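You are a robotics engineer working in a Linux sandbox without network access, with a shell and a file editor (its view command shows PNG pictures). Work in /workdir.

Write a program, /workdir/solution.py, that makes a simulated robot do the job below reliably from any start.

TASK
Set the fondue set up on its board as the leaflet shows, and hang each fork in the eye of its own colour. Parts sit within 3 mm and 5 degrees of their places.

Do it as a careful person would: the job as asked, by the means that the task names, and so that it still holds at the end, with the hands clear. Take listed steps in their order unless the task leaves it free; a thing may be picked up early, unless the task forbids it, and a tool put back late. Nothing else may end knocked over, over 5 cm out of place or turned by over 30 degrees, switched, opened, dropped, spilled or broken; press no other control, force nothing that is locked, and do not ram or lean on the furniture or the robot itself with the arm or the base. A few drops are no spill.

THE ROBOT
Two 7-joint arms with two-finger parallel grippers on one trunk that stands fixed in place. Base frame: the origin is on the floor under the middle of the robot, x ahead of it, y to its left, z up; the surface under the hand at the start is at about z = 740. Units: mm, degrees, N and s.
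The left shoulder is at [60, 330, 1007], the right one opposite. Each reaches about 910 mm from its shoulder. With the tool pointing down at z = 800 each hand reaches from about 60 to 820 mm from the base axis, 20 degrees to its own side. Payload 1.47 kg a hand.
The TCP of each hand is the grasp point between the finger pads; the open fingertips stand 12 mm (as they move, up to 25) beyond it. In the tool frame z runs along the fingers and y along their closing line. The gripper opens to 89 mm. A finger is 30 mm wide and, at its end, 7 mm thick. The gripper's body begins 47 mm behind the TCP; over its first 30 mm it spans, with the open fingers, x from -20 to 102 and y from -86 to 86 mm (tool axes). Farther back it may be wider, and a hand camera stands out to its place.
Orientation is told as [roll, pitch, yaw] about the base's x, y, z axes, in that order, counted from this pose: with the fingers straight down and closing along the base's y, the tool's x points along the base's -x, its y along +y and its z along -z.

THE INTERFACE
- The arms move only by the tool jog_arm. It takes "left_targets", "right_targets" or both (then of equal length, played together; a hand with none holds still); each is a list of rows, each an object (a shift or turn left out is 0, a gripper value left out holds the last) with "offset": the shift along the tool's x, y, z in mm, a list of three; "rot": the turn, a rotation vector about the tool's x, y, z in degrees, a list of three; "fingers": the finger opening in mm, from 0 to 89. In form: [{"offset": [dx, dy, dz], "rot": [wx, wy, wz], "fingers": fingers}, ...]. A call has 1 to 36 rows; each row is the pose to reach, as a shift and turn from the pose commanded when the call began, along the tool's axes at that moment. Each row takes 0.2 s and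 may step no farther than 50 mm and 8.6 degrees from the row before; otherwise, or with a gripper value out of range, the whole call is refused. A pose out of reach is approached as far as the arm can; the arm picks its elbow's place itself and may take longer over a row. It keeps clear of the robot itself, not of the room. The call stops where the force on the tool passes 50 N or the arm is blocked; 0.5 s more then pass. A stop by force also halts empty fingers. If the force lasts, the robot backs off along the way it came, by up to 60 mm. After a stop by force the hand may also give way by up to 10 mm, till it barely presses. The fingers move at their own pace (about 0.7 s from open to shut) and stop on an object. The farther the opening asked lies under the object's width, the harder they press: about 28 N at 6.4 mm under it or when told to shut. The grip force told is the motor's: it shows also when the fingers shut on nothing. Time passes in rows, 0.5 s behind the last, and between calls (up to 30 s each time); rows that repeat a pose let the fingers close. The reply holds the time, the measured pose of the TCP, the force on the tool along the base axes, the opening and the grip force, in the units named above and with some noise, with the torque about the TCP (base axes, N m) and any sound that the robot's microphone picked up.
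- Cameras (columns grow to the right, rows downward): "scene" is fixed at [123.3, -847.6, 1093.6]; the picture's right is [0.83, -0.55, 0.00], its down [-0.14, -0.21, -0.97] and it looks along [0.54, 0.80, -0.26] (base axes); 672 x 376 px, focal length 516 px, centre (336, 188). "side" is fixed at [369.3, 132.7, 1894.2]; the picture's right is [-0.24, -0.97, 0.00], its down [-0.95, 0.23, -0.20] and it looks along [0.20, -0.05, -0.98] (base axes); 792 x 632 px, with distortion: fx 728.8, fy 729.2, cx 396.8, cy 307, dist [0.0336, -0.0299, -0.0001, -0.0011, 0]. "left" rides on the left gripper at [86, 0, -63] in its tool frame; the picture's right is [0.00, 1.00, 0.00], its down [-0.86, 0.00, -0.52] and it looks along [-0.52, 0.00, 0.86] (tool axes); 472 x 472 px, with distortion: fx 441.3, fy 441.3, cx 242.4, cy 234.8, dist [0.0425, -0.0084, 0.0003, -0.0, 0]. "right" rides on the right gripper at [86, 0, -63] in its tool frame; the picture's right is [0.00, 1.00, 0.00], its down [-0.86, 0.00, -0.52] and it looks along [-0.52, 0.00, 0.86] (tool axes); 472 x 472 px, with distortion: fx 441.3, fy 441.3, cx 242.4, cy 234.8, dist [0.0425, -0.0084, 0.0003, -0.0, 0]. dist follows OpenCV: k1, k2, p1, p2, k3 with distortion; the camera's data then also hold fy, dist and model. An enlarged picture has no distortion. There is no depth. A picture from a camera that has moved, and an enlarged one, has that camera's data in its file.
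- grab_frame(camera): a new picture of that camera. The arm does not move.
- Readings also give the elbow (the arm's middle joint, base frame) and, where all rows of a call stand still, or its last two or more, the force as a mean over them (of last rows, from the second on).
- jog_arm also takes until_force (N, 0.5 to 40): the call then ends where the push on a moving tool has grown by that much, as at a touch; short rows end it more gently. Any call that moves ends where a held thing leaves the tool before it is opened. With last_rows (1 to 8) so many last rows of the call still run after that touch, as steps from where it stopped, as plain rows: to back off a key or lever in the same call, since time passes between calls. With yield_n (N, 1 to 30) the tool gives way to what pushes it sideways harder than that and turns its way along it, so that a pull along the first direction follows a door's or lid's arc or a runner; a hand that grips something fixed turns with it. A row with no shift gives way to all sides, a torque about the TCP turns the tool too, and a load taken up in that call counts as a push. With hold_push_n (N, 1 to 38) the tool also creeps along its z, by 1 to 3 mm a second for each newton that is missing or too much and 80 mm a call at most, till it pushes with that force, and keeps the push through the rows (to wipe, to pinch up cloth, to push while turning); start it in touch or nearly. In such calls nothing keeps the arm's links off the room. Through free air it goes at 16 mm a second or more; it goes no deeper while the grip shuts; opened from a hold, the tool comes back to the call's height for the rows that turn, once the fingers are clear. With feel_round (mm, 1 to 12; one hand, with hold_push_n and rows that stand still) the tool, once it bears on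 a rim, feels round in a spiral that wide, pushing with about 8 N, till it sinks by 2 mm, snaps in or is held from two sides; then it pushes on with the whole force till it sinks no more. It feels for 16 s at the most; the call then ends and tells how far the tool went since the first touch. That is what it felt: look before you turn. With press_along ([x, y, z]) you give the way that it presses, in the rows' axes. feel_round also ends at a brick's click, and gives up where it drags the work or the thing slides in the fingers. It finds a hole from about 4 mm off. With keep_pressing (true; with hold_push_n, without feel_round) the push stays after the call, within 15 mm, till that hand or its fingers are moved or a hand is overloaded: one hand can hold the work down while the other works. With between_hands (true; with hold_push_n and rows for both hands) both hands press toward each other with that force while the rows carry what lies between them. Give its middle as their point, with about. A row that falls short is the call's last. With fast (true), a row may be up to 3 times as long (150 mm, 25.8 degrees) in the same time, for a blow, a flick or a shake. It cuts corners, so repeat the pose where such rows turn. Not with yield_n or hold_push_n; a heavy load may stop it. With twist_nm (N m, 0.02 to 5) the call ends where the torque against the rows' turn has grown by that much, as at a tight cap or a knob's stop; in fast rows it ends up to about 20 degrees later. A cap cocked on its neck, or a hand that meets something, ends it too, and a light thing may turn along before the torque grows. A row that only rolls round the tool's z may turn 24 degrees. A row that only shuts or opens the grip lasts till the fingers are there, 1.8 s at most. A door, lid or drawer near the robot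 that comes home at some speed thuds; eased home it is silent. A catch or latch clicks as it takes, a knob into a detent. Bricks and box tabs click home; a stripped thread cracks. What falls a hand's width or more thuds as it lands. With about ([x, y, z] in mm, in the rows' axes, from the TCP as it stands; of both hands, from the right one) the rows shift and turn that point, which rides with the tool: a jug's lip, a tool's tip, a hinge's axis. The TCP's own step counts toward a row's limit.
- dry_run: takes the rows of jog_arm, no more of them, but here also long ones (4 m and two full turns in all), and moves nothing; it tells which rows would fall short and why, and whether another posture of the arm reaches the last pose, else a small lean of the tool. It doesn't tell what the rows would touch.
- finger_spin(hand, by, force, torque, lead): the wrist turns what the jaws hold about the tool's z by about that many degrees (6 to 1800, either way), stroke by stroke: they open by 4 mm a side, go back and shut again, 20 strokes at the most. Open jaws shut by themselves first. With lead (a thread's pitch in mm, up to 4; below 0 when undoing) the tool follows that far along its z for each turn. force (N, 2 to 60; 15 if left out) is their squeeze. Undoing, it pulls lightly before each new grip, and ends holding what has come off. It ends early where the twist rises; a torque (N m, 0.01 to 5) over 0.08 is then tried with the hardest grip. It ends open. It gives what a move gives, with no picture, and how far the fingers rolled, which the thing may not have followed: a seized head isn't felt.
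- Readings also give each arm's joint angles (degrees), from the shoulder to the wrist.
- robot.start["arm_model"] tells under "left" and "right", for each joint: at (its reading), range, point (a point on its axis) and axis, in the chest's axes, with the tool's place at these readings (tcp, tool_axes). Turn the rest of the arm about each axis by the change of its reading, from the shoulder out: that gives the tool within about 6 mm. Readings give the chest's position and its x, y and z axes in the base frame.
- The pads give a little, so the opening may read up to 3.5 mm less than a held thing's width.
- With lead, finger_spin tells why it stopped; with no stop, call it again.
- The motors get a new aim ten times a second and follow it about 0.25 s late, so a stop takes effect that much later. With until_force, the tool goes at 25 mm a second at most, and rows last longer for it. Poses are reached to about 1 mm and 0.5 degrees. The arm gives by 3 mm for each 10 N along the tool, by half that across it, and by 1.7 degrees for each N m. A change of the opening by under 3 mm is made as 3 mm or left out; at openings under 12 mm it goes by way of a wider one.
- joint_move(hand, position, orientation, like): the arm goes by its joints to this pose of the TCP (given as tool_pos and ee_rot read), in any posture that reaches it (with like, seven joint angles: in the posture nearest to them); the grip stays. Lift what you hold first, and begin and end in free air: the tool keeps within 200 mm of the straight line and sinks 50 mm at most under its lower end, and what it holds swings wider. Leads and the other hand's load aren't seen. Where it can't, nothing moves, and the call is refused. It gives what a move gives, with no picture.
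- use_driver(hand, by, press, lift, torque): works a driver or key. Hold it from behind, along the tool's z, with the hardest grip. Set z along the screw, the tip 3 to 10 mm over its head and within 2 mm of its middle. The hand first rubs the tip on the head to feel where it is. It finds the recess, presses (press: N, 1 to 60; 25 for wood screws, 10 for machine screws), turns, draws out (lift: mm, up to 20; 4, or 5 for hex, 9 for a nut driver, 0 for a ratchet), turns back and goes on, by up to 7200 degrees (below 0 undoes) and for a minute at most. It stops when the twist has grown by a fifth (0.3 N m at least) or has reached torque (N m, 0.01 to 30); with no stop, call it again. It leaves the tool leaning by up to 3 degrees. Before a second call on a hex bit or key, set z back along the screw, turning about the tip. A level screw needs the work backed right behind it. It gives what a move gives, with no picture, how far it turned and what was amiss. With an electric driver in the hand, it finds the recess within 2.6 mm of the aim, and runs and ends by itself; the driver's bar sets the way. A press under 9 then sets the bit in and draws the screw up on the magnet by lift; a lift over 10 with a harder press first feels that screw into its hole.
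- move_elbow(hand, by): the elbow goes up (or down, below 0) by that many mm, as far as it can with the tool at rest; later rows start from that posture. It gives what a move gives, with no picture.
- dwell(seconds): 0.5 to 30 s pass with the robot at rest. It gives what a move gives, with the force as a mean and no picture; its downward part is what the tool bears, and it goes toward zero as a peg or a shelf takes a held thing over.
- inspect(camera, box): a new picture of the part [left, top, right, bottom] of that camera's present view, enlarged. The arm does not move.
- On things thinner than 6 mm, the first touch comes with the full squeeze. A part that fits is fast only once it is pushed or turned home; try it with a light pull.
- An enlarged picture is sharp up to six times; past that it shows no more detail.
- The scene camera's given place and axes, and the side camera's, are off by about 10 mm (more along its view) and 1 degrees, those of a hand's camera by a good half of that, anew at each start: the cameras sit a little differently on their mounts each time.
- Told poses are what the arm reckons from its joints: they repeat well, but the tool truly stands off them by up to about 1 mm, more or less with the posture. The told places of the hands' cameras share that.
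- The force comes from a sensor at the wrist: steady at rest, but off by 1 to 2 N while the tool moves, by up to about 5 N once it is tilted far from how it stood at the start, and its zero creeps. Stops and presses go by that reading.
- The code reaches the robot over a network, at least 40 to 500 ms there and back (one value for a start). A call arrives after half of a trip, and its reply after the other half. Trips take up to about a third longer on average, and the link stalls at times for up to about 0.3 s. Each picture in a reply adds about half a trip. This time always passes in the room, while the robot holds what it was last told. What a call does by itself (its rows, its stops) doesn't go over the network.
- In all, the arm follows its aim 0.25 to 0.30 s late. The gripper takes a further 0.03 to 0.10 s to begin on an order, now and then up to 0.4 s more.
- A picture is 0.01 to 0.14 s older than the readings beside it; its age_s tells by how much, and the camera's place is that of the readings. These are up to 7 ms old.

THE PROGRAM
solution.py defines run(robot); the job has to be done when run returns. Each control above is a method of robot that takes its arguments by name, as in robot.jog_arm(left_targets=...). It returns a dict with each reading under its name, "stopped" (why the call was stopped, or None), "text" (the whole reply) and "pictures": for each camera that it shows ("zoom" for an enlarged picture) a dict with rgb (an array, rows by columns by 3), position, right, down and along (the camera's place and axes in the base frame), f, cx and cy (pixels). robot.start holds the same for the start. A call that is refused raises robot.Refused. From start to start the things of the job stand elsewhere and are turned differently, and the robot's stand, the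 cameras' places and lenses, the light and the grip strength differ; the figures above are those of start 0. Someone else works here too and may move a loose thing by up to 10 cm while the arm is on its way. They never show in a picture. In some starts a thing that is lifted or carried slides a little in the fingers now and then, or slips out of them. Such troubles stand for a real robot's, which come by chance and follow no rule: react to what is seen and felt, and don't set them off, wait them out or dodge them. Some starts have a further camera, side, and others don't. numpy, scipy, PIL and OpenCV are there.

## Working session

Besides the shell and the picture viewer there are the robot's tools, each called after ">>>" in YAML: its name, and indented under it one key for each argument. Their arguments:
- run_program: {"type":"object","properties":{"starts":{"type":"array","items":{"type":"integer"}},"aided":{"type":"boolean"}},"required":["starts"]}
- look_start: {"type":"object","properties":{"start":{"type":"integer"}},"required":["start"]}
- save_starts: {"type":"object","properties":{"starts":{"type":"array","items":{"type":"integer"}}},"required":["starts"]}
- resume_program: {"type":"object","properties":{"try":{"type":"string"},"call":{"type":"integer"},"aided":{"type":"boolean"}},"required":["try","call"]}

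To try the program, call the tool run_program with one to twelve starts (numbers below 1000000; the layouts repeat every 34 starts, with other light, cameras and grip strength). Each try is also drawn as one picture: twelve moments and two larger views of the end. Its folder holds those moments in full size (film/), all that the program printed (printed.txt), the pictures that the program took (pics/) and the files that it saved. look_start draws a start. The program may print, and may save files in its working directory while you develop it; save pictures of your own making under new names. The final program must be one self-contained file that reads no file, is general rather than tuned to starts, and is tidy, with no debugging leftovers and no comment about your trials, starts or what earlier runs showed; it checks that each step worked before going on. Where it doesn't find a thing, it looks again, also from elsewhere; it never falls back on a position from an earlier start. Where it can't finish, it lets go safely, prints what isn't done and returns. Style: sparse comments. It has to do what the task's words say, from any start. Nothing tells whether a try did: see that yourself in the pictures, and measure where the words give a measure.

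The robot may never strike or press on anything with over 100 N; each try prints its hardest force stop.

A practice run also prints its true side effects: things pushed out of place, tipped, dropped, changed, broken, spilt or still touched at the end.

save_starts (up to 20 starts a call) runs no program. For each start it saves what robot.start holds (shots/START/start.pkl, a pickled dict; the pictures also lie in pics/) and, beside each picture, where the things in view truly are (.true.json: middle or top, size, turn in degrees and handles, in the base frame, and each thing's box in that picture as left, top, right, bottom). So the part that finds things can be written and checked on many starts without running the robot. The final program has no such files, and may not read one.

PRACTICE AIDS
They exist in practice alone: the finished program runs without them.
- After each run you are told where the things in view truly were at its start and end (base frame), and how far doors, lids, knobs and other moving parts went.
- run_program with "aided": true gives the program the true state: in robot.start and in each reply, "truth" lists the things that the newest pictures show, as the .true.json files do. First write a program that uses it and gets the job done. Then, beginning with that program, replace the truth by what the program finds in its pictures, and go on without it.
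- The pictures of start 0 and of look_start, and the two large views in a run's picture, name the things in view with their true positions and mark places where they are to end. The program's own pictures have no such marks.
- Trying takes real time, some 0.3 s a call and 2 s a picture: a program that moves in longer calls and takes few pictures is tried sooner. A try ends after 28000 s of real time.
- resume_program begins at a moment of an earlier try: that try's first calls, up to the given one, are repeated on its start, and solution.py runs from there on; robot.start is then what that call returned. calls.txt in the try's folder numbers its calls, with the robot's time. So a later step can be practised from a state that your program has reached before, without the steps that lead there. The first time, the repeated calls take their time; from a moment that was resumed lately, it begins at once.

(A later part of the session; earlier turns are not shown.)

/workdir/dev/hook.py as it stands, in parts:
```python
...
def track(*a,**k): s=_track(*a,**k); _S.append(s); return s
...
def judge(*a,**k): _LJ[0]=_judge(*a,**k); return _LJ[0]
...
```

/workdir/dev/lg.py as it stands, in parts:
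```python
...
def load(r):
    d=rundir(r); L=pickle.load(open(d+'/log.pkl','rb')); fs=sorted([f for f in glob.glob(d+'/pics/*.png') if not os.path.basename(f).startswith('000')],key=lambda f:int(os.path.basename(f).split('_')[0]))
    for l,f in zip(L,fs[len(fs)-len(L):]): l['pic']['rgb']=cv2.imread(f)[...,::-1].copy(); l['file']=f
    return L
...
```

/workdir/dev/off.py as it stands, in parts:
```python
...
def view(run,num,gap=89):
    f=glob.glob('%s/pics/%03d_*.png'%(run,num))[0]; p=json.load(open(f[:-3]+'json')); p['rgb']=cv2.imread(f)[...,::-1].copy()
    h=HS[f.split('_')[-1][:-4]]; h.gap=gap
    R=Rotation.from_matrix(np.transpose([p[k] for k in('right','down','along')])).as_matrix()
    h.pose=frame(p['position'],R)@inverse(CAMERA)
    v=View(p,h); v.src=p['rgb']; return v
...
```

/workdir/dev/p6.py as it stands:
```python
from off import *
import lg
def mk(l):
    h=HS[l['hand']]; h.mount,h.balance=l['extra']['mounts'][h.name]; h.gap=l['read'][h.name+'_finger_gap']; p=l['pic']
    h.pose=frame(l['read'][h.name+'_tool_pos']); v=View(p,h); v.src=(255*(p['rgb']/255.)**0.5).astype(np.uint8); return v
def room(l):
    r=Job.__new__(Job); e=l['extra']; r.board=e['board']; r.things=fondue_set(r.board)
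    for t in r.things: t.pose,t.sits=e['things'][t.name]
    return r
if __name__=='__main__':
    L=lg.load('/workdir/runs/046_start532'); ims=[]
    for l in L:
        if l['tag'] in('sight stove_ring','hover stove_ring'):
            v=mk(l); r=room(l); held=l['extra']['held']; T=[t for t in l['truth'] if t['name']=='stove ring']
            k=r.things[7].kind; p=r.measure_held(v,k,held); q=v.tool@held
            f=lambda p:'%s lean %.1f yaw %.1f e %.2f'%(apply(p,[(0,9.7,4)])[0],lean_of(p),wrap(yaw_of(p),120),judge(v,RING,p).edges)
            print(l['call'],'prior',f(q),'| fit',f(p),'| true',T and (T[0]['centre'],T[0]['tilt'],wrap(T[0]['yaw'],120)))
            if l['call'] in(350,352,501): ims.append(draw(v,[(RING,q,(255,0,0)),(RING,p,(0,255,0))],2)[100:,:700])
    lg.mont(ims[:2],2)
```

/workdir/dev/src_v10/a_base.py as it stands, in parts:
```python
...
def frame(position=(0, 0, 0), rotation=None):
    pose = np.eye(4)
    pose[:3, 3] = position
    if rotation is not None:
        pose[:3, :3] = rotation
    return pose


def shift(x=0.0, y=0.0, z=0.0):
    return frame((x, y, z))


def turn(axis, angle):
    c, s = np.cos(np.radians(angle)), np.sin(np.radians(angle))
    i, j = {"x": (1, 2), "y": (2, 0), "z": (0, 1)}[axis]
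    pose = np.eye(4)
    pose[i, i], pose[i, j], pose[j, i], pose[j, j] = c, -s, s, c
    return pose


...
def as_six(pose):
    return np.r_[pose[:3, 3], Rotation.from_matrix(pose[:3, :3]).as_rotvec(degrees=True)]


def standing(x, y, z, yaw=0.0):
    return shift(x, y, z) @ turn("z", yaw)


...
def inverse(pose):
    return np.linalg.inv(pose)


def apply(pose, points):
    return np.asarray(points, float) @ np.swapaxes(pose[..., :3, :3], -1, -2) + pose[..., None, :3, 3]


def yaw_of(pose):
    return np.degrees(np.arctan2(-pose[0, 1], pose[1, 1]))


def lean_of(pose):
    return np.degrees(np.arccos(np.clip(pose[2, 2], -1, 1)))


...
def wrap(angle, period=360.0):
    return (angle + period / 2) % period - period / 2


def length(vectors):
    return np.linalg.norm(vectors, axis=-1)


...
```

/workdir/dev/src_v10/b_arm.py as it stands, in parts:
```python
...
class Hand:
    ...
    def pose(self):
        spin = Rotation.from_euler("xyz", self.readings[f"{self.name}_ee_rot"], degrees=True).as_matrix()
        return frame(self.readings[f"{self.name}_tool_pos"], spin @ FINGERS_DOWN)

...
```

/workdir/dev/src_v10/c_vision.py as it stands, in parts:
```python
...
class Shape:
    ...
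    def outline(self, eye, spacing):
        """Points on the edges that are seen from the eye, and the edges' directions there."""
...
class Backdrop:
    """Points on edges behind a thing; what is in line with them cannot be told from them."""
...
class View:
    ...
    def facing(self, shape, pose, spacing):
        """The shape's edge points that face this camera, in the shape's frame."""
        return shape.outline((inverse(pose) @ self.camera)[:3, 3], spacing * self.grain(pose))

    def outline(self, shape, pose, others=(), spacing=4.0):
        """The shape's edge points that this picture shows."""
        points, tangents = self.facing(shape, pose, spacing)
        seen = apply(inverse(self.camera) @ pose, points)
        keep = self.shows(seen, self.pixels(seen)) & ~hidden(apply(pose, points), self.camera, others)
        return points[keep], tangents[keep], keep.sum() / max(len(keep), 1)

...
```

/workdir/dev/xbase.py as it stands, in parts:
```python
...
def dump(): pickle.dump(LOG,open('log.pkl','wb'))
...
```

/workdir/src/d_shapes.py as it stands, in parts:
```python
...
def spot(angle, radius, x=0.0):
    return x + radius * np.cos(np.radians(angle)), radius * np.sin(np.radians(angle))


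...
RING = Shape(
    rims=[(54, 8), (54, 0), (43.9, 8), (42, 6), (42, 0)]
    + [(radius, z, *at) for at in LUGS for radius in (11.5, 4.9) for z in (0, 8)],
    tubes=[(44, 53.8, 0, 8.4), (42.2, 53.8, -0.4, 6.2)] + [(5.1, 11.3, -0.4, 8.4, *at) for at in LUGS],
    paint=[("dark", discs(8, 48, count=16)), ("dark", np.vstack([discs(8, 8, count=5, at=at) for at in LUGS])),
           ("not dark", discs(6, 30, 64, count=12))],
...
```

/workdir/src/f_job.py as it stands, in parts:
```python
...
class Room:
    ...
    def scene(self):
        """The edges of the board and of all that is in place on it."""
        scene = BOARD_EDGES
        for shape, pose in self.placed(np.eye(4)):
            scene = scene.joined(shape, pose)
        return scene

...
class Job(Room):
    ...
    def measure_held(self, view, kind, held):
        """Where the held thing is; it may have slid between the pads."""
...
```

View /workdir/dev/m.png

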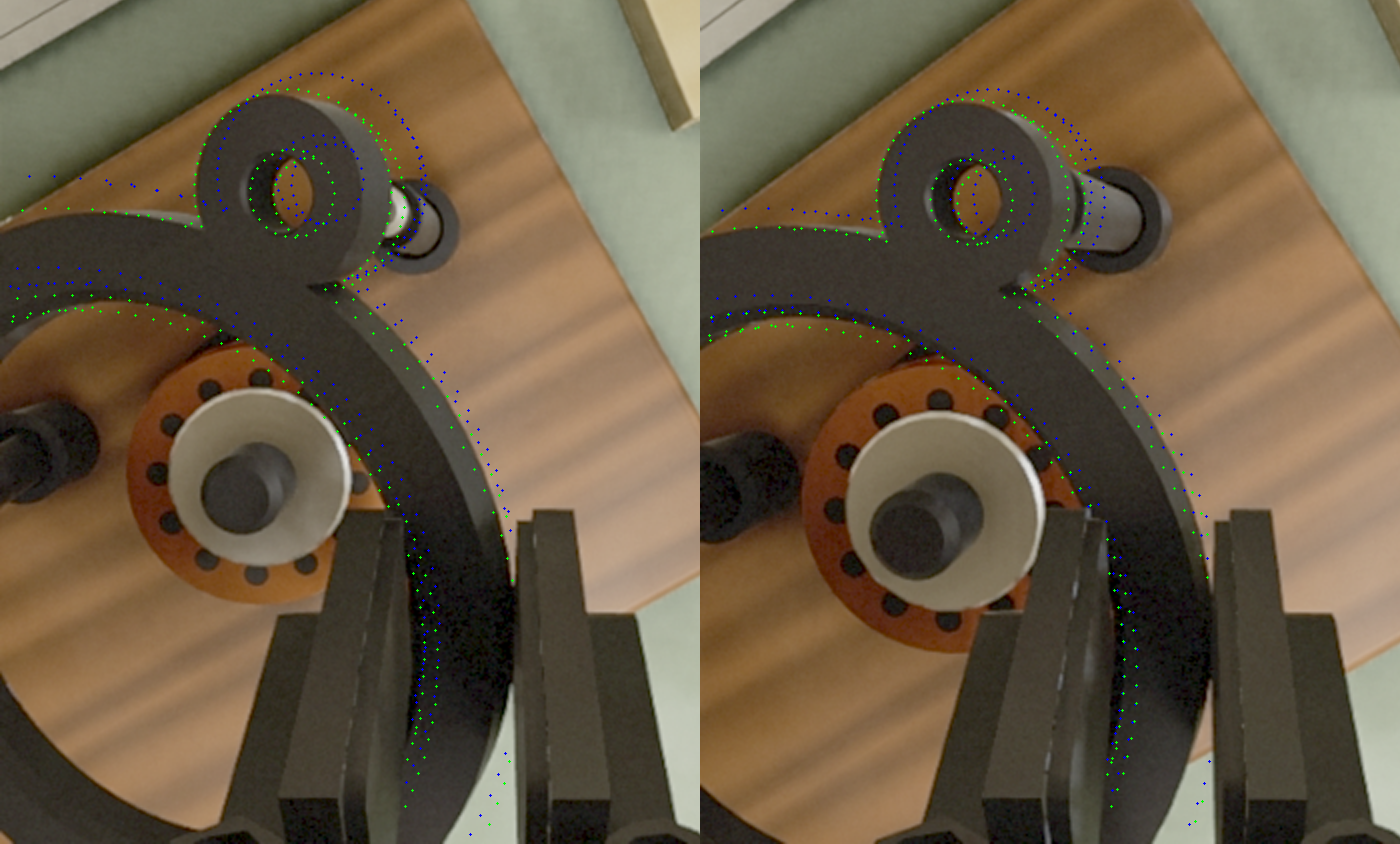

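```bash
cd /workdir/dev && cat > p7.py <<'EOF'
from p6 import *
import os,pickle
out=[]
for d in sorted(glob.glob('/workdir/runs/0[234]*')):
    if not os.path.exists(d+'/log.pkl'): continue
    L=pickle.load(open(d+'/log.pkl','rb')); fs=sorted([f for f in glob.glob(d+'/pics/*.png') if not os.path.basename(f).startswith('000')],key=lambda f:int(os.path.basename(f).split('_')[0]))
    for l,f in zip(L,fs[len(fs)-len(L):]):
        l['file']=f
        if not l.get('truth') or 'held' not in l.get('extra',{}) or 'things' not in l['extra']: continue
        if l['tag'] in('sight stove_ring','hover stove_ring','trail') and 10<l['read'][l['hand']+'_finger_gap']<19: out.append(l)
        elif l['tag'] in('sight pot','hover pot') and 4<l['read'][l['hand']+'_finger_gap']<12: out.append(l)
        elif l['tag'].split()[0] in('sight','hover') and 'fork' in l['tag'] and 9<l['read'][l['hand']+'_finger_gap']<16 and int(os.path.basename(d)[:3])>=33: out.append(l)
pickle.dump(out,open('heldall.pkl','wb'))
import collections; print(collections.Counter(l['tag'] if 'fork' not in l['tag'] else 'fork' for l in out))
EOF
python p7.py
cat > p8.py <<'EOF'
from p6 import *
import pickle,os
from multiprocessing import Pool
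def pads_of(view,held,z=16): return view.tool@shift(z=z)@turn('y',np.degrees(np.arctan2(held[0,2],held[2,2])))
def new(self,view,kind,held,span,spread0):
    shape,pads=kind.shape.bare,pads_of(view,held)
    spread=np.array(spread0)
    firm=track(view,shape,view.tool@held,span,spread,pads,lever=50).pose
    spread=np.maximum(spread,(3,0,3,0,3,0))
    slid=track(view,shape,firm,(13,0,13,0,14,0),spread,pads,lever=50).pose
    merit,doubt=partial(view.evidence,shape,par=0.1),0.07*len(view.outline(shape,firm)[0])
    behind=[(Backdrop(view.facing(self.scene(),self.board,2)[0]),self.board)]
    return slid if merit(slid,behind)>merit(firm,behind)+doubt else firm
def f(l):
    cv2.setNumThreads(1); l['pic']['rgb']=cv2.imread(l['file'])[...,::-1].copy()
    T=[t for t in l['truth'] if t['name']=='stove ring']
    if not T: return None
    T=T[0]; v=mk(l); r=room(l); held=l['extra']['held']; k=r.things[7].kind
    def err(p):
        c=apply(p,[(*spot(a,9.7),4) for a in(90,210,330)]); e=c[length(c-T['centre']).argmin()]-T['centre']
        return np.r_[length(e[:2]),e[2],lean_of(p)-T['tilt'],wrap(yaw_of(p)-T['yaw'],120),judge(v,RING,p).edges]
    if l['tag']=='trail':
        P={'old':track(v,RING.bare,v.tool@held,(0,0,4,44,12,0),(3,)*6,v.tool@shift(z=12),lever=50).pose,
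           'A':track(v,RING.bare,v.tool@held,(0,0,4,44,12,0),(3,)*6,pads_of(v,held,12),lever=50).pose,
           'B':track(v,RING.bare,v.tool@held,(0,0,0,44,12,6),(3,)*6,pads_of(v,held,12),lever=50).pose,
           'C':track(v,RING.bare,v.tool@held,(0,0,4,44,0,6),(3,)*6,pads_of(v,held,12),lever=50).pose}
    else:
        P={'old':r.measure_held(v,k,held),'A':new(r,v,k,held,(0,0,2,4,0,6),[0.5,1,1,2.5,1.2,3]),
           'B':new(r,v,k,held,(0,0,2,24,0,6),[0.5,1,1,2.5,1.2,3]),'C':new(r,v,k,held,(0,0,4,24,0,6),[1,1,2,2.5,2,3])}
    return l['file'][14:],l['tag'],T['tilt'],180-lean_of(v.tool),{k:err(p) for k,p in P.items()}
if __name__=='__main__':
    O=[l for l in pickle.load(open('heldall.pkl','rb')) if 'ring' in l['tag'] or l['tag']=='trail']
    R=[r for r in Pool(2).map(f,O,4) if r]; pickle.dump(R,open('p8.pkl','wb')); np.set_printoptions(precision=2)
    for tr in(False,True):
        S_=[r for r in R if (r[1]=='trail')==tr]; print('trail' if tr else 'sight',len(S_))
        for k in S_[0][4]:
            a=np.abs([r[4][k] for r in S_ if r[2]<4]); b=np.abs([r[4][k] for r in S_ if r[2]>=4]); print(' ',k,'level',*np.percentile(a,[50,95,100],axis=0),'tipped',len(b),*np.percentile(b,[50,90],axis=0))
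    for r in R:
        if r[2]>=9: print(r[0],r[1],r[2],'%.0f'%r[3],*[x[[0,2,4]] for x in r[4].values()])
EOF
time OMP_NUM_THREADS=1 python p8.py
```

```text
Counter({'fork': 482, 'hover pot': 89, 'sight pot': 87, 'hover stove_ring': 85, 'sight stove_ring': 82, 'trail': 77})
sight 167
  old level [0.71 1.01 0.36 0.3  0.63] [1.76 2.1  0.92 0.95 0.78] [2.31 4.6  1.32 1.16 0.88] tipped 9 [2.2  6.71 4.57 0.54 0.32] [ 3.29 13.7  10.53  4.9   0.58]
  A level [0.72 1.05 0.4  0.3  0.63] [1.76 2.11 1.05 0.98 0.78] [ 2.31 10.36  1.9   2.27  0.88] tipped 9 [2.19 5.59 4.35 0.79 0.34] [ 3.24 13.74 10.48  5.14  0.62]
  B level [0.71 1.03 0.39 0.31 0.63] [1.8  2.14 1.13 0.97 0.78] [2.32 2.53 6.17 1.92 0.88] tipped 9 [2.18 9.37 3.24 0.78 0.32] [ 3.6  14.06  8.84  4.46  0.58]
  C level [0.72 1.03 0.4  0.31 0.63] [1.85 2.14 1.21 0.97 0.78] [2.33 3.57 4.94 1.9  0.88] tipped 9 [2.39 7.81 3.08 0.78 0.34] [ 5.3  14.11  9.68  4.52  0.59]
trail 77
  old level [0.68 1.36 0.44 0.45 0.73] [ 1.52  7.78 14.11  1.    0.82] [ 3.04 20.29 19.48  2.63  0.84] tipped 14 [ 0.91 11.85  4.19  1.29  0.38] [ 1.76 16.   10.09  2.24  0.81]
  A level [1.05 1.36 0.42 0.61 0.71] [ 2.81 20.57 16.78  3.07  0.79] [ 4.69 24.78 25.17  3.17  0.81] tipped 14 [ 1.44 22.87  5.72  1.61  0.26] [15.42 29.69 32.01  8.25  0.78]
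  B level [0.78 1.04 0.25 0.49 0.74] [1.4  1.75 0.69 1.02 0.83] [1.6  1.95 1.97 1.19 0.83] tipped 14 [0.83 1.3  1.32 0.42 0.6 ] [ 2.04 10.77  9.94  2.08  0.8 ]
  C level [0.76 0.94 0.24 0.48 0.74] [1.41 1.79 1.14 1.   0.83] [1.61 4.28 1.43 1.13 0.83] tipped 14 [0.89 0.9  2.78 0.46 0.56] [ 1.82 13.69 16.77  1.35  0.8 ]
023_start72/pics/246_right.png sight stove_ring 10 24 [ 2.57 -6.4   0.21] [ 2.19 -4.35  0.22] [5.17 7.08 0.18] [13.53  7.43  0.06]
023_start72/pics/248_right.png hover stove_ring 10 13 [ 3.32 -9.6   0.26] [ 3.28 -8.44  0.26] [2.89 0.28 0.17] [3.01 0.52 0.18]
046_start532/pics/386_left.png trail 22 24 [  2.73 -15.59   0.33] [  2.94 -13.15   0.25] [2.2  4.21 0.31] [  2.25 -21.47   0.35]
046_start532/pics/388_left.png trail 15 24 [ 1.37 -8.76  0.31] [0.8  5.88 0.27] [ 1.67 -6.78  0.35] [  1.93 -12.     0.34]
046_start532/pics/390_left.png trail 15 24 [ 0.7  -8.72  0.3 ] [1.55 5.56 0.27] [  1.29 -11.62   0.36] [  1.26 -12.27   0.37]
046_start532/pics/392_left.png trail 15 24 [ 0.85 -8.41  0.28] [1.28 6.02 0.26] [  1.45 -11.29   0.34] [  1.46 -12.68   0.35]
046_start532/pics/394_left.png trail 20 24 [  1.17 -10.66   0.29] [ 1.33 -2.27  0.3 ] [3.29 1.3  0.35] [  1.57 -18.52   0.34]
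046_start532/pics/395_left.png sight stove_ring 20 24 [  2.1  -14.26   0.32] [  2.32 -18.61   0.34] [  2.18 -15.85   0.32] [  2.39 -18.66   0.34]
046_start532/pics/543_left.png trail 14 24 [ 1.88 -2.65  0.46] [3.18 4.84 0.25] [ 0.67 -1.33  0.64] [ 0.66 -2.5   0.63]
046_start532/pics/545_left.png trail 13 24 [ 1.48 -1.19  0.44] [ 2.16 11.35  0.22] [ 0.62 -2.43  0.6 ] [ 0.6  -2.2   0.62]
046_start532/pics/547_left.png trail 10 24 [0.96 3.22 0.39] [15.13 30.4   0.04] [ 0.79 -0.87  0.6 ] [ 0.94 -2.59  0.57]
046_start532/pics/549_left.png trail 9 24 [0.45 5.57 0.37] [18.96 37.96  0.06] [ 0.98 -0.99  0.6 ] [ 1.09 -2.97  0.56]
046_start532/pics/551_left.png trail 9 24 [0.92 5.15 0.37] [15.54 32.7   0.03] [ 0.32 -3.31  0.47] [ 0.5  -3.14  0.54]
046_start532/pics/552_left.png sight stove_ring 9 24 [ 0.43 -4.57  0.53] [ 0.49 -1.86  0.6 ] [ 0.76 -0.36  0.54] [ 0.58 -3.08  0.56]
real	2m19.206s
user	4m22.443s
sys	0m11.169s
```

```bash
cd /workdir/dev && cat > p9.py <<'EOF'
from p8 import *
O=[l for l in pickle.load(open('heldall.pkl','rb')) if ('ring' in l['tag'] or l['tag']=='trail')]
ims=[]
for l in O:
    T=[t for t in l['truth'] if t['name']=='stove ring']
    if not T or T[0]['tilt']<5: continue
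    T=T[0]; l['pic']['rgb']=cv2.imread(l['file'])[...,::-1].copy(); v=mk(l); held=l['extra']['held']; q=v.tool@held; pads=pads_of(v,held,12)
    best=None
    for a in range(0,360,20):
        R_=(turn('z',a)@turn('x',T['tilt'])@turn('z',-a)@standing(0,0,0,yaw_of(q)+wrap(T['yaw']-yaw_of(q),120)))[:3,:3]
        for lug in(90,210,330):
            if abs(wrap(yaw_of(frame(rotation=R_))+lug-90-T['yaw']))>30: continue
            p=frame(T['centre'],R_)@shift(*-np.array([*spot(lug,9.7),4]))
            s=track(v,RING.bare,p,(2,2,2,0,0,0),(1,1,1,2,2,2))
            if best is None or s.edges>best.edges: best=s
    print(l['file'][14:],l['tag'],T['tilt'],'e %.2f'%best.edges,as_six(inverse(pads)@best.pose@inverse(q)@pads),'gap',v.gap)
EOF
python p9.py
```

```text
023_start72/pics/246_right.png sight stove_ring 10 e 0.68 [ 2.4  2.2 -3.9 -1.8 -9.5 -7.2] gap 11.6
023_start72/pics/248_right.png hover stove_ring 10 e 0.62 [ -3.5   2.5  -1.   -1.9 -10.1  -1.6] gap 10.7
039_start134/pics/329_left.png trail 7 e 0.78 [ 0.1 -0.8  0.7  0.6  0.4 -1.2] gap 14.0
039_start134/pics/331_left.png trail 5 e 0.76 [ 0.1 -0.8  0.7  0.5  0.2 -1.2] gap 14.0
040_start136/pics/215_left.png trail 7 e 0.81 [ 0.1  0.7  0.5 -0.  -0.2 -1.1] gap 14.3
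040_start136/pics/217_left.png trail 6 e 0.82 [ 0.1  0.7  0.7  0.6 -0.7 -1. ] gap 14.3
046_start532/pics/386_left.png trail 22 e 0.41 [ 1.6 -2.9 -3.1 21.5  3.   1.2] gap 14.7
046_start532/pics/388_left.png trail 15 e 0.52 [ 0.5 -1.9 -4.  13.1  5.3  3.2] gap 14.7
046_start532/pics/390_left.png trail 15 e 0.59 [-0.3 -2.2 -3.1 14.   2.4  4. ] gap 14.7
046_start532/pics/392_left.png trail 15 e 0.57 [-0.3 -2.3 -3.2 14.2  2.4  4.1] gap 14.7
046_start532/pics/394_left.png trail 20 e 0.40 [ 0.8 -2.8 -7.  17.6  7.4  3.1] gap 14.7
046_start532/pics/395_left.png sight stove_ring 20 e 0.39 [ 1.7 -2.9 -4.3 19.3  3.7  2.1] gap 14.7
046_start532/pics/397_left.png hover stove_ring 7 e 0.58 [-1.  -2.1 -6.1  6.3  1.2  3.3] gap 14.0
046_start532/pics/402_left.png hover stove_ring 6 e 0.53 [-1.5 -2.3 -8.1  5.3  2.6  4.6] gap 12.4
046_start532/pics/407_left.png hover stove_ring 6 e 0.52 [-1.  -2.7 -8.   4.8  3.3  4.1] gap 11.3
046_start532/pics/543_left.png trail 14 e 0.65 [-0.5 -1.3 -2.   6.5 -4.   5.9] gap 14.5
046_start532/pics/545_left.png trail 13 e 0.64 [-1.1 -1.3 -0.4  5.8 -6.4  6.2] gap 14.5
046_start532/pics/547_left.png trail 10 e 0.60 [-0.8 -1.3 -1.1  6.4 -5.4  6.1] gap 14.5
046_start532/pics/549_left.png trail 9 e 0.60 [-1.  -1.3 -0.9  6.1 -6.1  6.2] gap 14.5
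046_start532/pics/551_left.png trail 9 e 0.58 [-1.  -1.4 -0.6  5.9 -6.5  6.3] gap 14.5
046_start532/pics/552_left.png sight stove_ring 9 e 0.61 [-1.1 -1.4 -0.6  5.9 -6.5  6.3] gap 14.5
046_start532/pics/554_left.png hover stove_ring 5 e 0.60 [-0.9 -0.8  2.8  4.  -2.8  0.6] gap 14.5
```

```bash
cd /workdir && cat build.sh && wc -l src/*.py && cat src/f_job.py
```

```text
#!/bin/bash
cd /workdir; cat src/a_base.py src/b_arm.py src/c_vision.py src/d_shapes.py src/e_things.py src/f_job.py > solution.py
[ "$1" = dev ] && cat dev/hook.py >> solution.py
python -c "import solution"
   141 src/a_base.py
   375 src/b_arm.py
   481 src/c_vision.py
   126 src/d_shapes.py
   219 src/e_things.py
   805 src/f_job.py
  2147 total


# ---------------------------------------------------------------- the job

# Where a camera stands to look over the table: x, y to the hand's own side, tilt of the tool.
STATIONS = [(480, 440, 33), (600, 430, 48), (600, 100, 48), (480, 100, 33)]
MORE_STATIONS = [(420, 270, 28), (450, 600, 36), (600, 560, 52), (630, 270, 52), (540, 0, 36)]
UNSEEN_ROOM = [prism(shift(650), TABLE + 170, half=(500, 900))]
LOOK_BACK = 70.0
BOARD_DISTANCE = 310.0


@dataclass
class Finding:
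    seen: Sighting
    looks: Shape
    board: np.ndarray
    views: list


class Room:
    """What is known of the table, and the looking that keeps it true."""

    def __init__(self, robot):
        readings = dict(robot.start)
        self.hands = left, right = Hand(robot, readings, "left"), Hand(robot, readings, "right")
        left.other, right.other = right, left
        self.parked, self.things = set(), []
        self.board = self.leaflet = None
        self.slat = None  # as it was laid out
        self.brink = 0.0  # x of the table's front edge
        self.surveyed = self.board_in_doubt = self.slat_in_doubt = False

    def pose_of(self, thing):
        return thing.pose if thing.sits is None else self.board @ thing.sits

    def fixtures(self):
        board, behind = self.board, self.leaflet @ shift(250)
        return [prism(board @ shift(-100), TABLE + BOARD_TOP, half=(155, 85)), prism(board, TABLE + EYE_TOP, 47),
                prism(behind, TABLE + 265, half=(250, 210), lean=LEAFLET_LEAN),
                *[prism(board @ shift(*at), TABLE + 38, 11) for at in SOCKETS]]

    def obstacles(self, but=None):
        if self.leaflet is None:
            return UNSEEN_ROOM
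        obstacles = self.fixtures() + ([] if self.surveyed else [prism(shift(650), TABLE + 90, half=(500, 900))])
        for thing in self.things:
            obstacles += thing.holder
            if thing is not but and self.pose_of(thing) is not None:
                bears = thing.sits is not None and thing.kind.radius > 10
                obstacles += thing.kind.prisms(self.pose_of(thing), 10 if bears else 0)
        return obstacles

    def placed(self, board):
        return [(thing.kind.shape, board @ thing.sits) for thing in self.things if thing.sits is not None]

    def scene(self):
        """The edges of the board and of all that is in place on it."""
        scene = BOARD_EDGES
        for shape, pose in self.placed(np.eye(4)):
            scene = scene.joined(shape, pose)
        return scene

    def go(self, plan, load=np.zeros((0, 4))):
        if plan is None:
            raise OutOfReach("no arm gets there")
        if not plan.hand.other.busy:
            self.park(plan.hand.other)
        self.parked.discard(plan.hand)
        plan.hand.travel(plan.posture, self.obstacles(), load, self.brink)

    def park(self, hand):
        if hand not in self.parked:
            pose = shift(330, hand.side * 560, 1080) @ pointing(hand.side * 20, 10)
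            plan = choose([(0, hand, None, [pose, pose])], [1], 89, self.obstacles())
            if plan is None:
                raise Setback(f"the {hand.name} hand has no place to wait")
            hand.travel(plan.posture, self.obstacles())
            self.parked.add(hand)

    def view_from(self, options):
        """A picture from the best of the options (cost, hand, pose) that an arm gets to."""
        options = [(cost, hand, pose, [shift(z=40) @ pose, pose]) for cost, hand, pose in options]
        for _ in range(3):
            plan = choose(options, [1], 89, grown(self.obstacles(), 15, 15))
            if plan is None:
                break
            with suppress(OutOfReach):
                self.go(plan)
                if plan.hand.opening < 80:
                    plan.hand.fingers(89)
                plan.hand.move(plan.choice)
                return plan.hand.look()
            options = [option for option in options
                       if option[1] is not plan.hand or apart(option[2], plan.choice)[1] > 20]
        raise OutOfReach("no camera gets there")

    def viewpoints(self, target, distance, hands, bearing, tilt):
        return [(0.12 * abs(swing - bearing) + 0.35 * abs(lean - tilt) + 30 * (1 - near) + 4 * (hand in self.parked),
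                 hand, viewpoint(target, pointing(hand.bearing(frame(target)) + swing, lean), near * distance))
                for hand in hands or self.hands for swing in range(-75, 76, 15)
                for lean in (10, 22, 33, 45, 58) for near in (1, 0.85)]

    def view_of(self, target, distance, hands=None, bearing=0, tilt=33):
        return self.view_from(self.viewpoints(target, distance, hands, bearing, tilt))

    def station_views(self, stations):
        for hand in sorted(self.hands, key=lambda hand: hand in self.parked):
            for x, y, tilt in stations:
                poses = [shift(x - back, hand.side * y, 1180) @ pointing(0, tilt) @ frame(-CAMERA[:3, 3])
                         for back in (0, 30, 60)]
                with suppress(OutOfReach):
                    yield self.view_from([(8 * i, hand, pose) for i, pose in enumerate(poses)])

    def views_round(self, hints):
        for distance, hint in itertools.product((300, 420), hints):
            with suppress(OutOfReach):
                yield self.view_of((*hint[:2, 3], TABLE + 20), distance)

    def survey(self):
        views = list(self.station_views(STATIONS))
        for hand in self.hands:
            hand.balance = np.median([white_balance(view) for view in views if view.hand is hand], 0)
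        self.find_board(views)
        self.find_leaflet(views)
        for hand in sorted(self.hands, key=lambda hand: hand in self.parked):
            self.calibrate(hand)
            hand.mount = hand.mount @ squint([view for view in views if view.hand is hand], BOARD_DISTANCE)
        self.find_leaflet(views)
        self.brink = table_edge(views)
        self.things = fondue_set(self.board)
        self.identify(views)
        if any(thing.pose is None for thing in self.things):
            self.identify(views + list(self.station_views(MORE_STATIONS)))
        self.surveyed = True

    def find_board(self, views):
        """Searches the views, and then from elsewhere, for the board with all that is in place on it."""
        looks = replace(self.scene(), paint=BOARD.paint)
        further = ([view] for view in self.station_views(MORE_STATIONS[::-1] + STATIONS))
        for batch in itertools.chain([views], further):
            sightings = [seen for view in batch for seen in search(view, looks, shift(z=TABLE), 2)]
            best = max(sightings, key=lambda seen: seen.quality, default=None)
            if best and best.quality > 0.55:
                self.board = best.pose
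                return
        raise Setback("the board is not to be seen")

    def board_view(self, hands=None, bearing=0, tilt=33):
        return self.view_of(apply(self.board, [(-85, 0, 80)])[0], BOARD_DISTANCE, hands, bearing, tilt)

    def refind_board(self, thing):
        """The thing may be lying in its place, so what it would hide there does not count."""
        view, others = self.board_view(), [(thing.kind.shape, self.board @ thing.place)]
        if self.track_board(view, 12, others).edges < 0.5:
            self.find_board([view])
        views = [self.board_view(bearing=bearing) for bearing in (-45, 45)]
        others = [(thing.kind.shape, self.board @ thing.place)]
        board = self.follow_board(views[-1], 12, others)
        self.board = refine(views, BOARD, board, level(BOARD, 3, 1), board @ shift(-100), others + self.placed(board))
        self.board_in_doubt = False

    def find_leaflet(self, views):
        behind = shift(self.board[0, 3] + 180, self.board[1, 3], TABLE)
        stages = [((160, 330, 24), (10, 15, 4)), ((12, 20, 4), (2, 4, 1))]
        self.leaflet = best_painted(views, LEAFLET, behind, stages)[0]

    def calibrate(self, hand):
        """Finds how the camera sits on this hand, from several views of the board."""
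        for _ in range(4):
            views, poses = [], []
            for bearing, tilt in ((0, 33), (60, 33), (0, 58), (-60, 33), (0, 10)):
                view = self.board_view([hand], bearing, tilt)
                seen = track(view, BOARD, self.board, level(BOARD, 22, 4, 12), (10, 10, 10, 1, 1, 3))
                if seen.edges < 0.5:
                    self.find_board([view])
                    break
                views.append(view)
                poses.append(seen.pose)
            else:
                board, correction, misfit = calibrate(views, BOARD, poses, self.board)
                if misfit < 1.3:
                    self.board, hand.mount = board, hand.mount @ correction
                    return
        raise Setback(f"the {hand.name} camera's views of the board disagree")

    def track_board(self, view, span, others):
        spread = level(BOARD, span / 2, span / 8)
        return track(view, self.scene(), self.board, level(BOARD, span, span / 4), spread, view.middle, others, 120)

    def follow_board(self, view, span, others):
        seen = self.track_board(view, span, others)
        if seen.edges < 0.36:
            self.board_in_doubt = True
            raise Setback("the board has been moved")
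        return seen.pose

    def measure_board(self, view, others):
        """Where a picture shows the board. In the end only its own edges count, as the parts on it have play."""
        board = self.follow_board(view, 6, others)
        if offset(board @ inverse(self.board) @ view.middle, view.middle) > 3.5:
            self.board, self.board_in_doubt = board, True
        return refine([view], BOARD, board, level(BOARD, 1, 0.4), view.middle, others + self.placed(board))

    def weighed(self, board, kind):
        """Between what was known of the board and what is seen now; a wide part hides much of it."""
        return between(self.board, board, [0.4 if kind.radius > 60 else 0.8])[0]

    def taken(self):
        return self.fixtures() + [prism for thing in self.things if self.pose_of(thing) is not None
                                  for prism in thing.kind.prisms(self.pose_of(thing))]

    def oriented(self, views, kind, pose, margin=0.0):
        """The pose; or, of a lying rod, the pose end for end if the pictures show it so."""
        if not (kind.rod and lies(pose)):
            return pose
        pivot, ways = shift(z=kind.centre), []
        for swing in (0, 180):
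            poses = np.array([pose @ pivot @ turn("x", swing + angle) @ inverse(pivot) for angle in range(-3, 4)])
            scores = sum(view.edge_score(poses, *view.facing(kind.rod.tail, poses[3], 2), 1.5) for view in views)
            overhangs = kind.axis(poses[3], 2)[:, 0].min() < self.brink - 30
            ways.append((scores.max() - 0.5 * overhangs, poses[scores.argmax()]))
        return ways[1][1] if ways[1][0] > ways[0][0] + margin else pose

    def identify(self, views):
        """Gives each thing that is not yet in sight the best free sighting of its kind, as it is laid out."""
        missing, found = [thing for thing in self.things if thing.pose is None], []
        for kind, view in itertools.product(dict.fromkeys(thing.kind for thing in missing), views):
            rest, looks = kind.rests[0]
            for seen in search(view, looks, rest, 5 if kind.shape is LEG else 2, self.taken()):
                pose = self.oriented(views, kind, seen.pose)
                found.append((0.6 * agreement(views, looks, pose).quality + 0.4 * seen.quality, kind, pose, looks))
        for score, kind, pose, looks in sorted(found, key=lambda entry: -entry[0]):
            thing = next((thing for thing in missing if thing.kind is kind and thing.pose is None), None)
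            if thing and score > 0.6 and room_gaps(pose[None, :3, 3] + (0, 0, 5), 0, self.taken())[0] > 3:
                self.note(thing, pose, looks, views)

    def note(self, thing, pose, looks, views):
        """Records where a loose thing is, and what it rests on."""
        thing.pose, thing.looks = pose, looks
        if looks is LEG_IN_BLOCK:
            thing.holder = [prism(pose, TABLE + 25, 28)]
        elif thing.kind.hangs and not self.surveyed:
            thing.holder = [rod(*apply(pose, ends), radius, TABLE + top) for ends, radius, top in RACK_PARTS]
        elif thing.kind.shape is RING and (thing.holder or not self.surveyed):
            with suppress(Setback):
                slat = self.find_slat(views, pose, 91)
                thing.holder = [prism(slat, TABLE + 12, half=(60, 19))]
                self.slat = slat if self.slat is None else self.slat

    def find_slat(self, views, near, span):
        stages = [((span, span, 90), (7, 7, 9)), ((6, 6, 8), (2, 2, 2))]
        slat, score = best_painted(views, SLAT, shift(*near[:2, 3], TABLE), stages, self.brink + 15)
        if score < 0.72:
            raise Setback("the slat is not to be seen")
        return slat

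    def rests(self, thing):
        return thing.kind.rests + [(shift(z=TABLE + thing.place[2, 3]), thing.kind.shape.bare)]

    def find(self, thing, hints):
        """Looks for a thing until there is no doubt; if doubt remains, the likeliest finding is taken."""
        best, trust = None, 0.0
        for finding in filter(None, self.findings(thing, hints)):
            seated = thing.kind.rod is not None and thing.fits(finding.seen.pose, finding.board)
            if finding.seen.edges + 0.1 * seated > trust:
                best, trust = finding, finding.seen.edges + 0.1 * seated
            if trust > thing.kind.sure:
                break
        if best is None:
            raise DeadEnd("it is not to be seen")
        if not thing.settle(best.seen.pose, best.board):
            self.note(thing, best.seen.pose, best.looks, best.views)

    def findings(self, thing, hints):
        """Examines the thing's place, what may be it round the hints, and then what may be it all over the table."""
        kind, place, tried = thing.kind, self.board @ thing.place, []
        if any(offset(hint, place) < 110 for hint in hints):
            with suppress(OutOfReach):
                yield self.examine(thing, [(turned_like(place, hints[-1], kind.period), kind.shape.bare)])
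        for view in itertools.chain(self.views_round(hints), self.station_views(STATIONS + MORE_STATIONS)):
            sightings = [(seen.quality + 0.1 * self.borne(thing, seen.pose), seen.pose, looks)
                         for rest, looks in self.rests(thing) for seen in search(view, looks, rest, 2, self.taken())
                         if seen.edges > 0.37 and self.possible(thing, seen.pose)]
< truncated lines 297-542 >
...fingers(grip.opening)
        for step, span in enumerate((12, 5)):
            hand.move(self.pick_keys(thing, grip)[step])
            self.confirm(hand.look(), thing, span)
        if offset(thing.pose, planned) > 9:
            raise Setback("it has been moved")
        tool = thing.pose @ grip.pose
        hand.move(tool @ shift(z=-42))
        if hand.feel(tool, 5, 4) and apart(hand.pose, tool)[0] > 6:
            raise Setback(f"the fingers met something {apart(hand.pose, tool)[0]:.0f} mm short of it")
        hand.fingers(0)
        if not hand.holds:
            raise Setback(f"the fingers closed to {hand.gap:.0f} mm")
        held = inverse(hand.pose) @ thing.pose
        return shift(y=inverse(grip.pose)[1, 3] - held[1, 3]) @ held

    def carry(self, hand, kind, held, way):
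        """The ring goes in short stretches: once it tips between the pads, it would sweep the table."""
        for stretch in np.split(way, (1, 2, 4, 6) if kind.shape is RING else ()):
            hand.move(*stretch @ inverse(held), pace=25)
            if not hand.holds:
                raise Setback("it has slipped")
            if kind.shape is RING and trails(hand.look(), kind, held):
                self.withdraw(hand)
                raise Setback("it has tipped between the pads")

    def measure_held(self, view, kind, held):
        """Where the held thing is; it may have slid between the pads."""
        shape, pads = kind.shape.bare, view.tool @ shift(z=16)
        span, spread = (2, 1.5, 2, 0, 0, 0), np.array([1, 1, 1, 0.4, 1.2, 0.4])
        if kind.period:  # pinched at its rim, it droops and swings
            span, spread = (0, 0, 2, 4, 0, 6), np.array([0.5, 1, 1, 2.5, 1.2, 3])
        firm = track(view, shape, view.tool @ held, span, spread, pads, lever=50).pose
        spread = np.maximum(spread, (3, 0, 3, 0, 3, 0))
        slid = track(view, shape, firm, (13, 0, 13, 0, 14, 0), spread, pads, lever=50).pose
        merit, doubt = partial(view.evidence, shape, par=0.1), 0.07 * len(view.outline(shape, firm)[0])
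        if kind.rod:
            slid = swung(view, kind, slid, merit)
        behind = [(Backdrop(view.facing(self.scene(), self.board, 2)[0]), self.board)]
        return slid if merit(slid, behind) > merit(firm, behind) + doubt else firm

    def measure_fork(self, view, kind, held, board):
        """The handle's end shows where a held fork is, but only an enlarged picture of the rest how it leans."""
        pads, spread = view.tool @ shift(z=16), (3, 1, 3, 0.4, 1, 0.4)
        squared = held @ turn("z", yaw_of(inverse(held)))  # two flats of the handle lie on the pads
        pose = track(view, FORK_END, view.tool @ squared, (13, 0, 13, 0, 0, 0), spread, pads).pose
        ends = view.project(kind.axis(pose, 2))
        half = np.ptp(ends, axis=0).max() / 2 + 52
        middle = np.clip(ends.mean(0) - (0, 8), half, view.size - half)
        close = view.hand.look(np.r_[middle - half, middle + half].astype(int).tolist())
        pose = track(close, FORK_END, pose, (1, 0.5, 1, 0, 0, 0), spread, pads).pose
        ray = unit(kind.axis(pose, 2)[1] - close.camera[:3, 3])
        merit = partial(close.evidence, FORK_BODY, others=[(EYE_RIMS, board)], step=0.35, par=0.1)
        fits = [swung(close, kind, shift(*depth * ray) @ pose, merit) for depth in range(-9, 10, 3)]
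        pose = max(fits, key=lambda fit: close.evidence(kind.shape, fit, [(EYE_RIMS, board)]) + merit(fit))
        needed = np.clip(0.3 * len(close.outline(FORK_BODY, pose)[0]), 10, 28)
        if merit(pose, others=()) < needed or judge(close, FORK_END, pose).edges < 0.45:
            raise Setback("it cannot be made out between the pads")
        return close, pose

    def sight(self, hand, thing, held, board=None):
        """Measures the held thing, in the tool's frame, and the board with one look."""
        kind, view = thing.kind, hand.look()
        if kind.hangs:
            close, pose = self.measure_fork(view, kind, held, self.board if board is None else board)
        else:
            close, pose = view, self.measure_held(view, kind, held)
        seen = inverse(view.tool) @ pose
        others = [(kind.shape, pose)]
        if board is None:
            return seen, self.measure_board(view, others)
        span, spread = level(BOARD, 2 * kind.hangs, 0), level(BOARD, 0.5, 0.1)
        return seen, track(close, BOARD_EDGES, board, span, spread, close.middle, others + self.placed(board)).pose

    def witness(self, hand, thing, held):
        """Measures the held pot against the board with the other hand's camera, which sees more of it."""
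        kind, pose, arm = thing.kind, hand.pose @ held, [(Balls(hand.balls()), np.eye(4))]
        others, marks = arm + [(self.scene(), self.board)], [apply(pose, points) for _, points in POT.bare.paint]
        options = [(cost + sum(40 * hidden(points, tool @ CAMERA, others).mean() for points in marks), other, tool)
                   for cost, other, tool in self.viewpoints(kind.middle(pose), 330, [hand.other], 0, 58)]
        thing.pose = pose
        try:
            view = self.view_from(options)
        finally:
            self.park(hand.other)
            thing.pose = None
        looks = POT_BODY if hidden(marks[-1], view.camera, others).mean() > 0.7 else POT.bare
        seen = judge(view, looks, locate([view], looks, pose, kind.centre, 0, others), others)
        if seen.edges < 0.65 or seen.share < 0.4:
            raise OutOfReach("the other hand has no view of it")
        if looks is POT_BODY:  # the handle is hidden, but the pads still have the same spot of the rim
            before, now = (apply(inverse(each) @ hand.pose, [(0, 0, 16)])[0] for each in (pose, seen.pose))
            seen.pose = seen.pose @ turn("z", np.degrees(np.arctan2(now[1], now[0]) - np.arctan2(before[1], before[0])))
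        board = self.measure_board(view, arm + [(looks, seen.pose)])
        return inverse(hand.pose) @ self.board @ inverse(board) @ seen.pose, self.board

    def lower(self, hand, kind, tool):
        """Goes down until the thing bears, and past a catch; gives how far above the tool's pose it ends."""
        for force in (kind.weight + 3, kind.weight + 8):
            stages = [(kind.engage - 25, 1.5), (8, 5)] * (kind.engage > 40) + [(-5 - force, 1.5)]
            if not any(hand.feel(shift(z=height) @ tool, force, pace)
                       for height, pace in stages if tool[2, 3] + height < hand.aim[2, 3]):
                self.board_in_doubt = True
                raise Setback("nothing bears it in its place")
            if not hand.holds:
                raise Setback("it slipped out")
            high = hand.pose[2, 3] - tool[2, 3]
            if not 2.2 < high < min(kind.engage + 1, 100):
                break
        return high

    def deliver(self, hand, thing, held):
        """Brings the held thing from above its place into it; gives its pose."""
        kind = thing.kind
        snug = min(max(kind.engage / 2, kind.engage - 7), 15)
        held, board = self.sight(hand, thing, held)
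        for attempt in range(3):
            for again in (True, False):
                goal = turned_like(self.weighed(board, kind) @ thing.place, hand.pose @ held, kind.period)
                hand.move(shift(z=kind.engage + 10) @ goal @ inverse(held), pace=25)
                if again:
                    held, board = self.sight(hand, thing, held, board)
                    hand.aim = hand.pose
                if again and kind.shape is POT:
                    with suppress(OutOfReach):
                        held, board = self.witness(hand, thing, held)
            miss = goal @ shift(*spot(120 * attempt, min(attempt, 1)))
            if self.lower(hand, kind, miss @ inverse(held)) <= snug:
                return goal
            hand.move(at_height(hand.aim, (goal @ inverse(held))[2, 3] + kind.engage + 10), pace=15)
        self.board_in_doubt = True
        raise Setback("it does not go in")

    def let_go(self, hand, thing, pose):
        hand.fingers(hand.width + 10)
        hand.move(*self.leave_keys(thing, pose, hand.aim)[1:])

    def transfer(self, thing):
        """One try at bringing a loose thing into its place, or to a spot from which that can be done."""
        kind, direct = thing.kind, self.plan_direct(thing)
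        detour = self.plan_stopover(thing) if direct is None or len(thing.misses) % 4 == 3 else None
        plan = detour or direct
        if plan is None:
            raise DeadEnd("no hand can take it to its place")
        hand, (grip, way, end), planned = plan.hand, plan.choice, thing.pose
        thing.misses.append((hand, planned @ grip.pose))
        held = self.pick(plan, thing)
        origin, thing.pose, lifted = thing.pose, None, None
        way = np.array([origin @ inverse(planned) @ way[0], *way[1:]])
        try:
            self.carry(hand, kind, held, way)
            if detour:
                self.set_down(hand, thing, end, held)
                thing.misses.clear()
                return self.find(thing, [end])
            if lies(origin):
                lifted = Plan(hand, None, hand.posture)
                self.go(self.plan_stand(hand, thing, grip), kind.balls(held))
            goal = self.deliver(hand, thing, held)
        except Setback:
            self.slat_in_doubt = self.slat is not None
            hand.call("dwell", seconds=1)
            if hand.holds:
                self.take_back(hand, thing, held, way, lifted)
                self.set_down(hand, thing, origin, held)
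            elif hand.pinches:
                self.find_room(hand, thing, held)
            raise
        self.let_go(hand, thing, goal)
        thing.placings += 1
        if kind.shape is POT or not self.verify(hand.look(), thing, goal):
            self.find(thing, [goal])

    def take_back(self, hand, thing, held, way, lifted):
        """Retraces the way of the held thing; lifted is where a rod was before it was stood up."""
        pose, clear = hand.aim @ held, self.board @ thing.place @ shift(z=thing.kind.engage + 30)
        if offset(pose, clear) < 20 and pose[2, 3] < clear[2, 3]:
            hand.move(at_height(pose, clear[2, 3]) @ inverse(held), pace=25)
        if lifted:
            self.go(lifted, thing.kind.balls(held))
        nearest = length((way - hand.aim @ held)[:, :3, 3]).argmin()
        hand.move(*way[nearest::-1] @ inverse(held), pace=25)

    def find_room(self, hand, thing, held):
        """Takes a thing that has swung between the pads over a free spot. A ring on edge is leaned right side up."""
        lean = turn("x", -50 * np.sign(held[1, 3]) * (thing.kind.shape is RING))
        tools = [(0.5 * i, goal @ shift(z=30) @ pointing(bearing, 0) @ lean @ shift(z=-thing.kind.sweep))
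                 for i, goal in enumerate(self.free_spots(thing, 0, hand.pose)) for bearing in range(-180, 180, 30)]
        options = [(cost, hand, shift(z=90) @ tool, [shift(z=90) @ tool, shift(z=-25) @ tool]) for cost, tool in tools]
        plan = choose(options, [3], hand.gap + 11, self.obstacles())
        self.go(plan, np.array([(0, 0, thing.kind.sweep, thing.kind.sweep)]))
        hand.move(plan.choice, pace=25)

    def set_down(self, hand, thing, pose, held):
        tool = pose @ inverse(held)
        hand.move(shift(z=35) @ tool, pace=25)
        hand.feel(shift(z=-14 - thing.kind.weight) @ tool, thing.kind.weight + 3)
        self.let_go(hand, thing, pose)

    def withdraw(self, hand):
        """Puts down whatever the fingers are shut on, and rises into free air."""
        if hand.busy:
            if hand.pinches:
                hand.feel(at_height(hand.aim, TABLE + 25), 6, 5)
            hand.fingers(hand.gap + 11)
        for back in (0, 50):
            with suppress(Setback):
                pose = hand.aim @ shift(z=-back)
                return hand.move(pose, at_height(pose, max(pose[2, 3], TABLE + 250)), pace=25)

    def fit(self, thing):
        """Brings the thing into its place, with several tries; gives what is amiss, or None."""
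        hints, trouble, patience = [], None, 16
        while patience > 0:
            patience -= 1
            try:
                if self.board_in_doubt:
                    self.refind_board(thing)
                if self.pose_of(thing) is None:
                    self.find(thing, hints)
                if thing.sits is None:
                    hints, trouble = [thing.pose], "it sits badly"
                    self.transfer(thing)
                if thing.sits is not None:
                    return None
            except Setback as setback:
                trouble, thing.pose = setback, None
                patience -= 3 * isinstance(setback, DeadEnd)
                for hand in set(self.hands) - self.parked:
                    hints = [hand.pose] + hints[-1:]
                    self.withdraw(hand)
        return trouble

    def put_slat_back(self):
        """A part that slips may knock the ring's slat aside; tells whether it ends where it was laid out."""
        grips = [Grip(0.35 * tilt, pinch(bearing, tilt, 2, 11, 38), 38, 56) for bearing in (0, 180) for tilt in (0, 20)]
        slat = Thing("slat", Kind(SLAT, 63, (0, 12), 12, 0, grips, []), inverse(self.board) @ self.slat, looks=SLAT)
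        next(thing for thing in self.things if thing.kind.shape is RING).holder = []
        for distance in (340, 440) * 4:
            try:
                slat.pose = self.find_slat([self.view_of(self.slat[:3, 3], distance)], self.slat, 182)
                if offset(slat.pose, self.slat) < 35 and abs(wrap(yaw_of(slat.pose) - yaw_of(self.slat), 180)) < 20:
                    return True
                plan = self.plan_carry(slat, self.slat, 180, grips)
                if plan:
                    held, (_, way, end) = self.pick(plan, slat), plan.choice
                    self.carry(plan.hand, slat.kind, held, way)
                    self.set_down(plan.hand, slat, end, held)
            except Setback:
                for hand in set(self.hands) - self.parked:
                    self.withdraw(hand)
        return False

    def work(self):
        self.survey()
        for thing in self.things:
            trouble = self.fit(thing)
            if trouble:
                print(f"The {thing.name} is not in place: {trouble}")
                if not thing.kind.hangs:
                    break
        if self.slat_in_doubt and not self.put_slat_back():
            print("The ring's slat could not be put back.")


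def run(robot):
    job = Job(robot)
    try:
        job.work()
    except Setback as setback:
        print("Stopped:", setback)
    for hand in sorted(job.hands, key=lambda hand: hand in job.parked):
        with suppress(Setback):
            job.park(hand)
    undone = [thing.name for thing in job.things if thing.sits is None] if job.things else ["everything"]
    print("Not done: " + ", ".join(undone) if undone else "The fondue set is up.")
```

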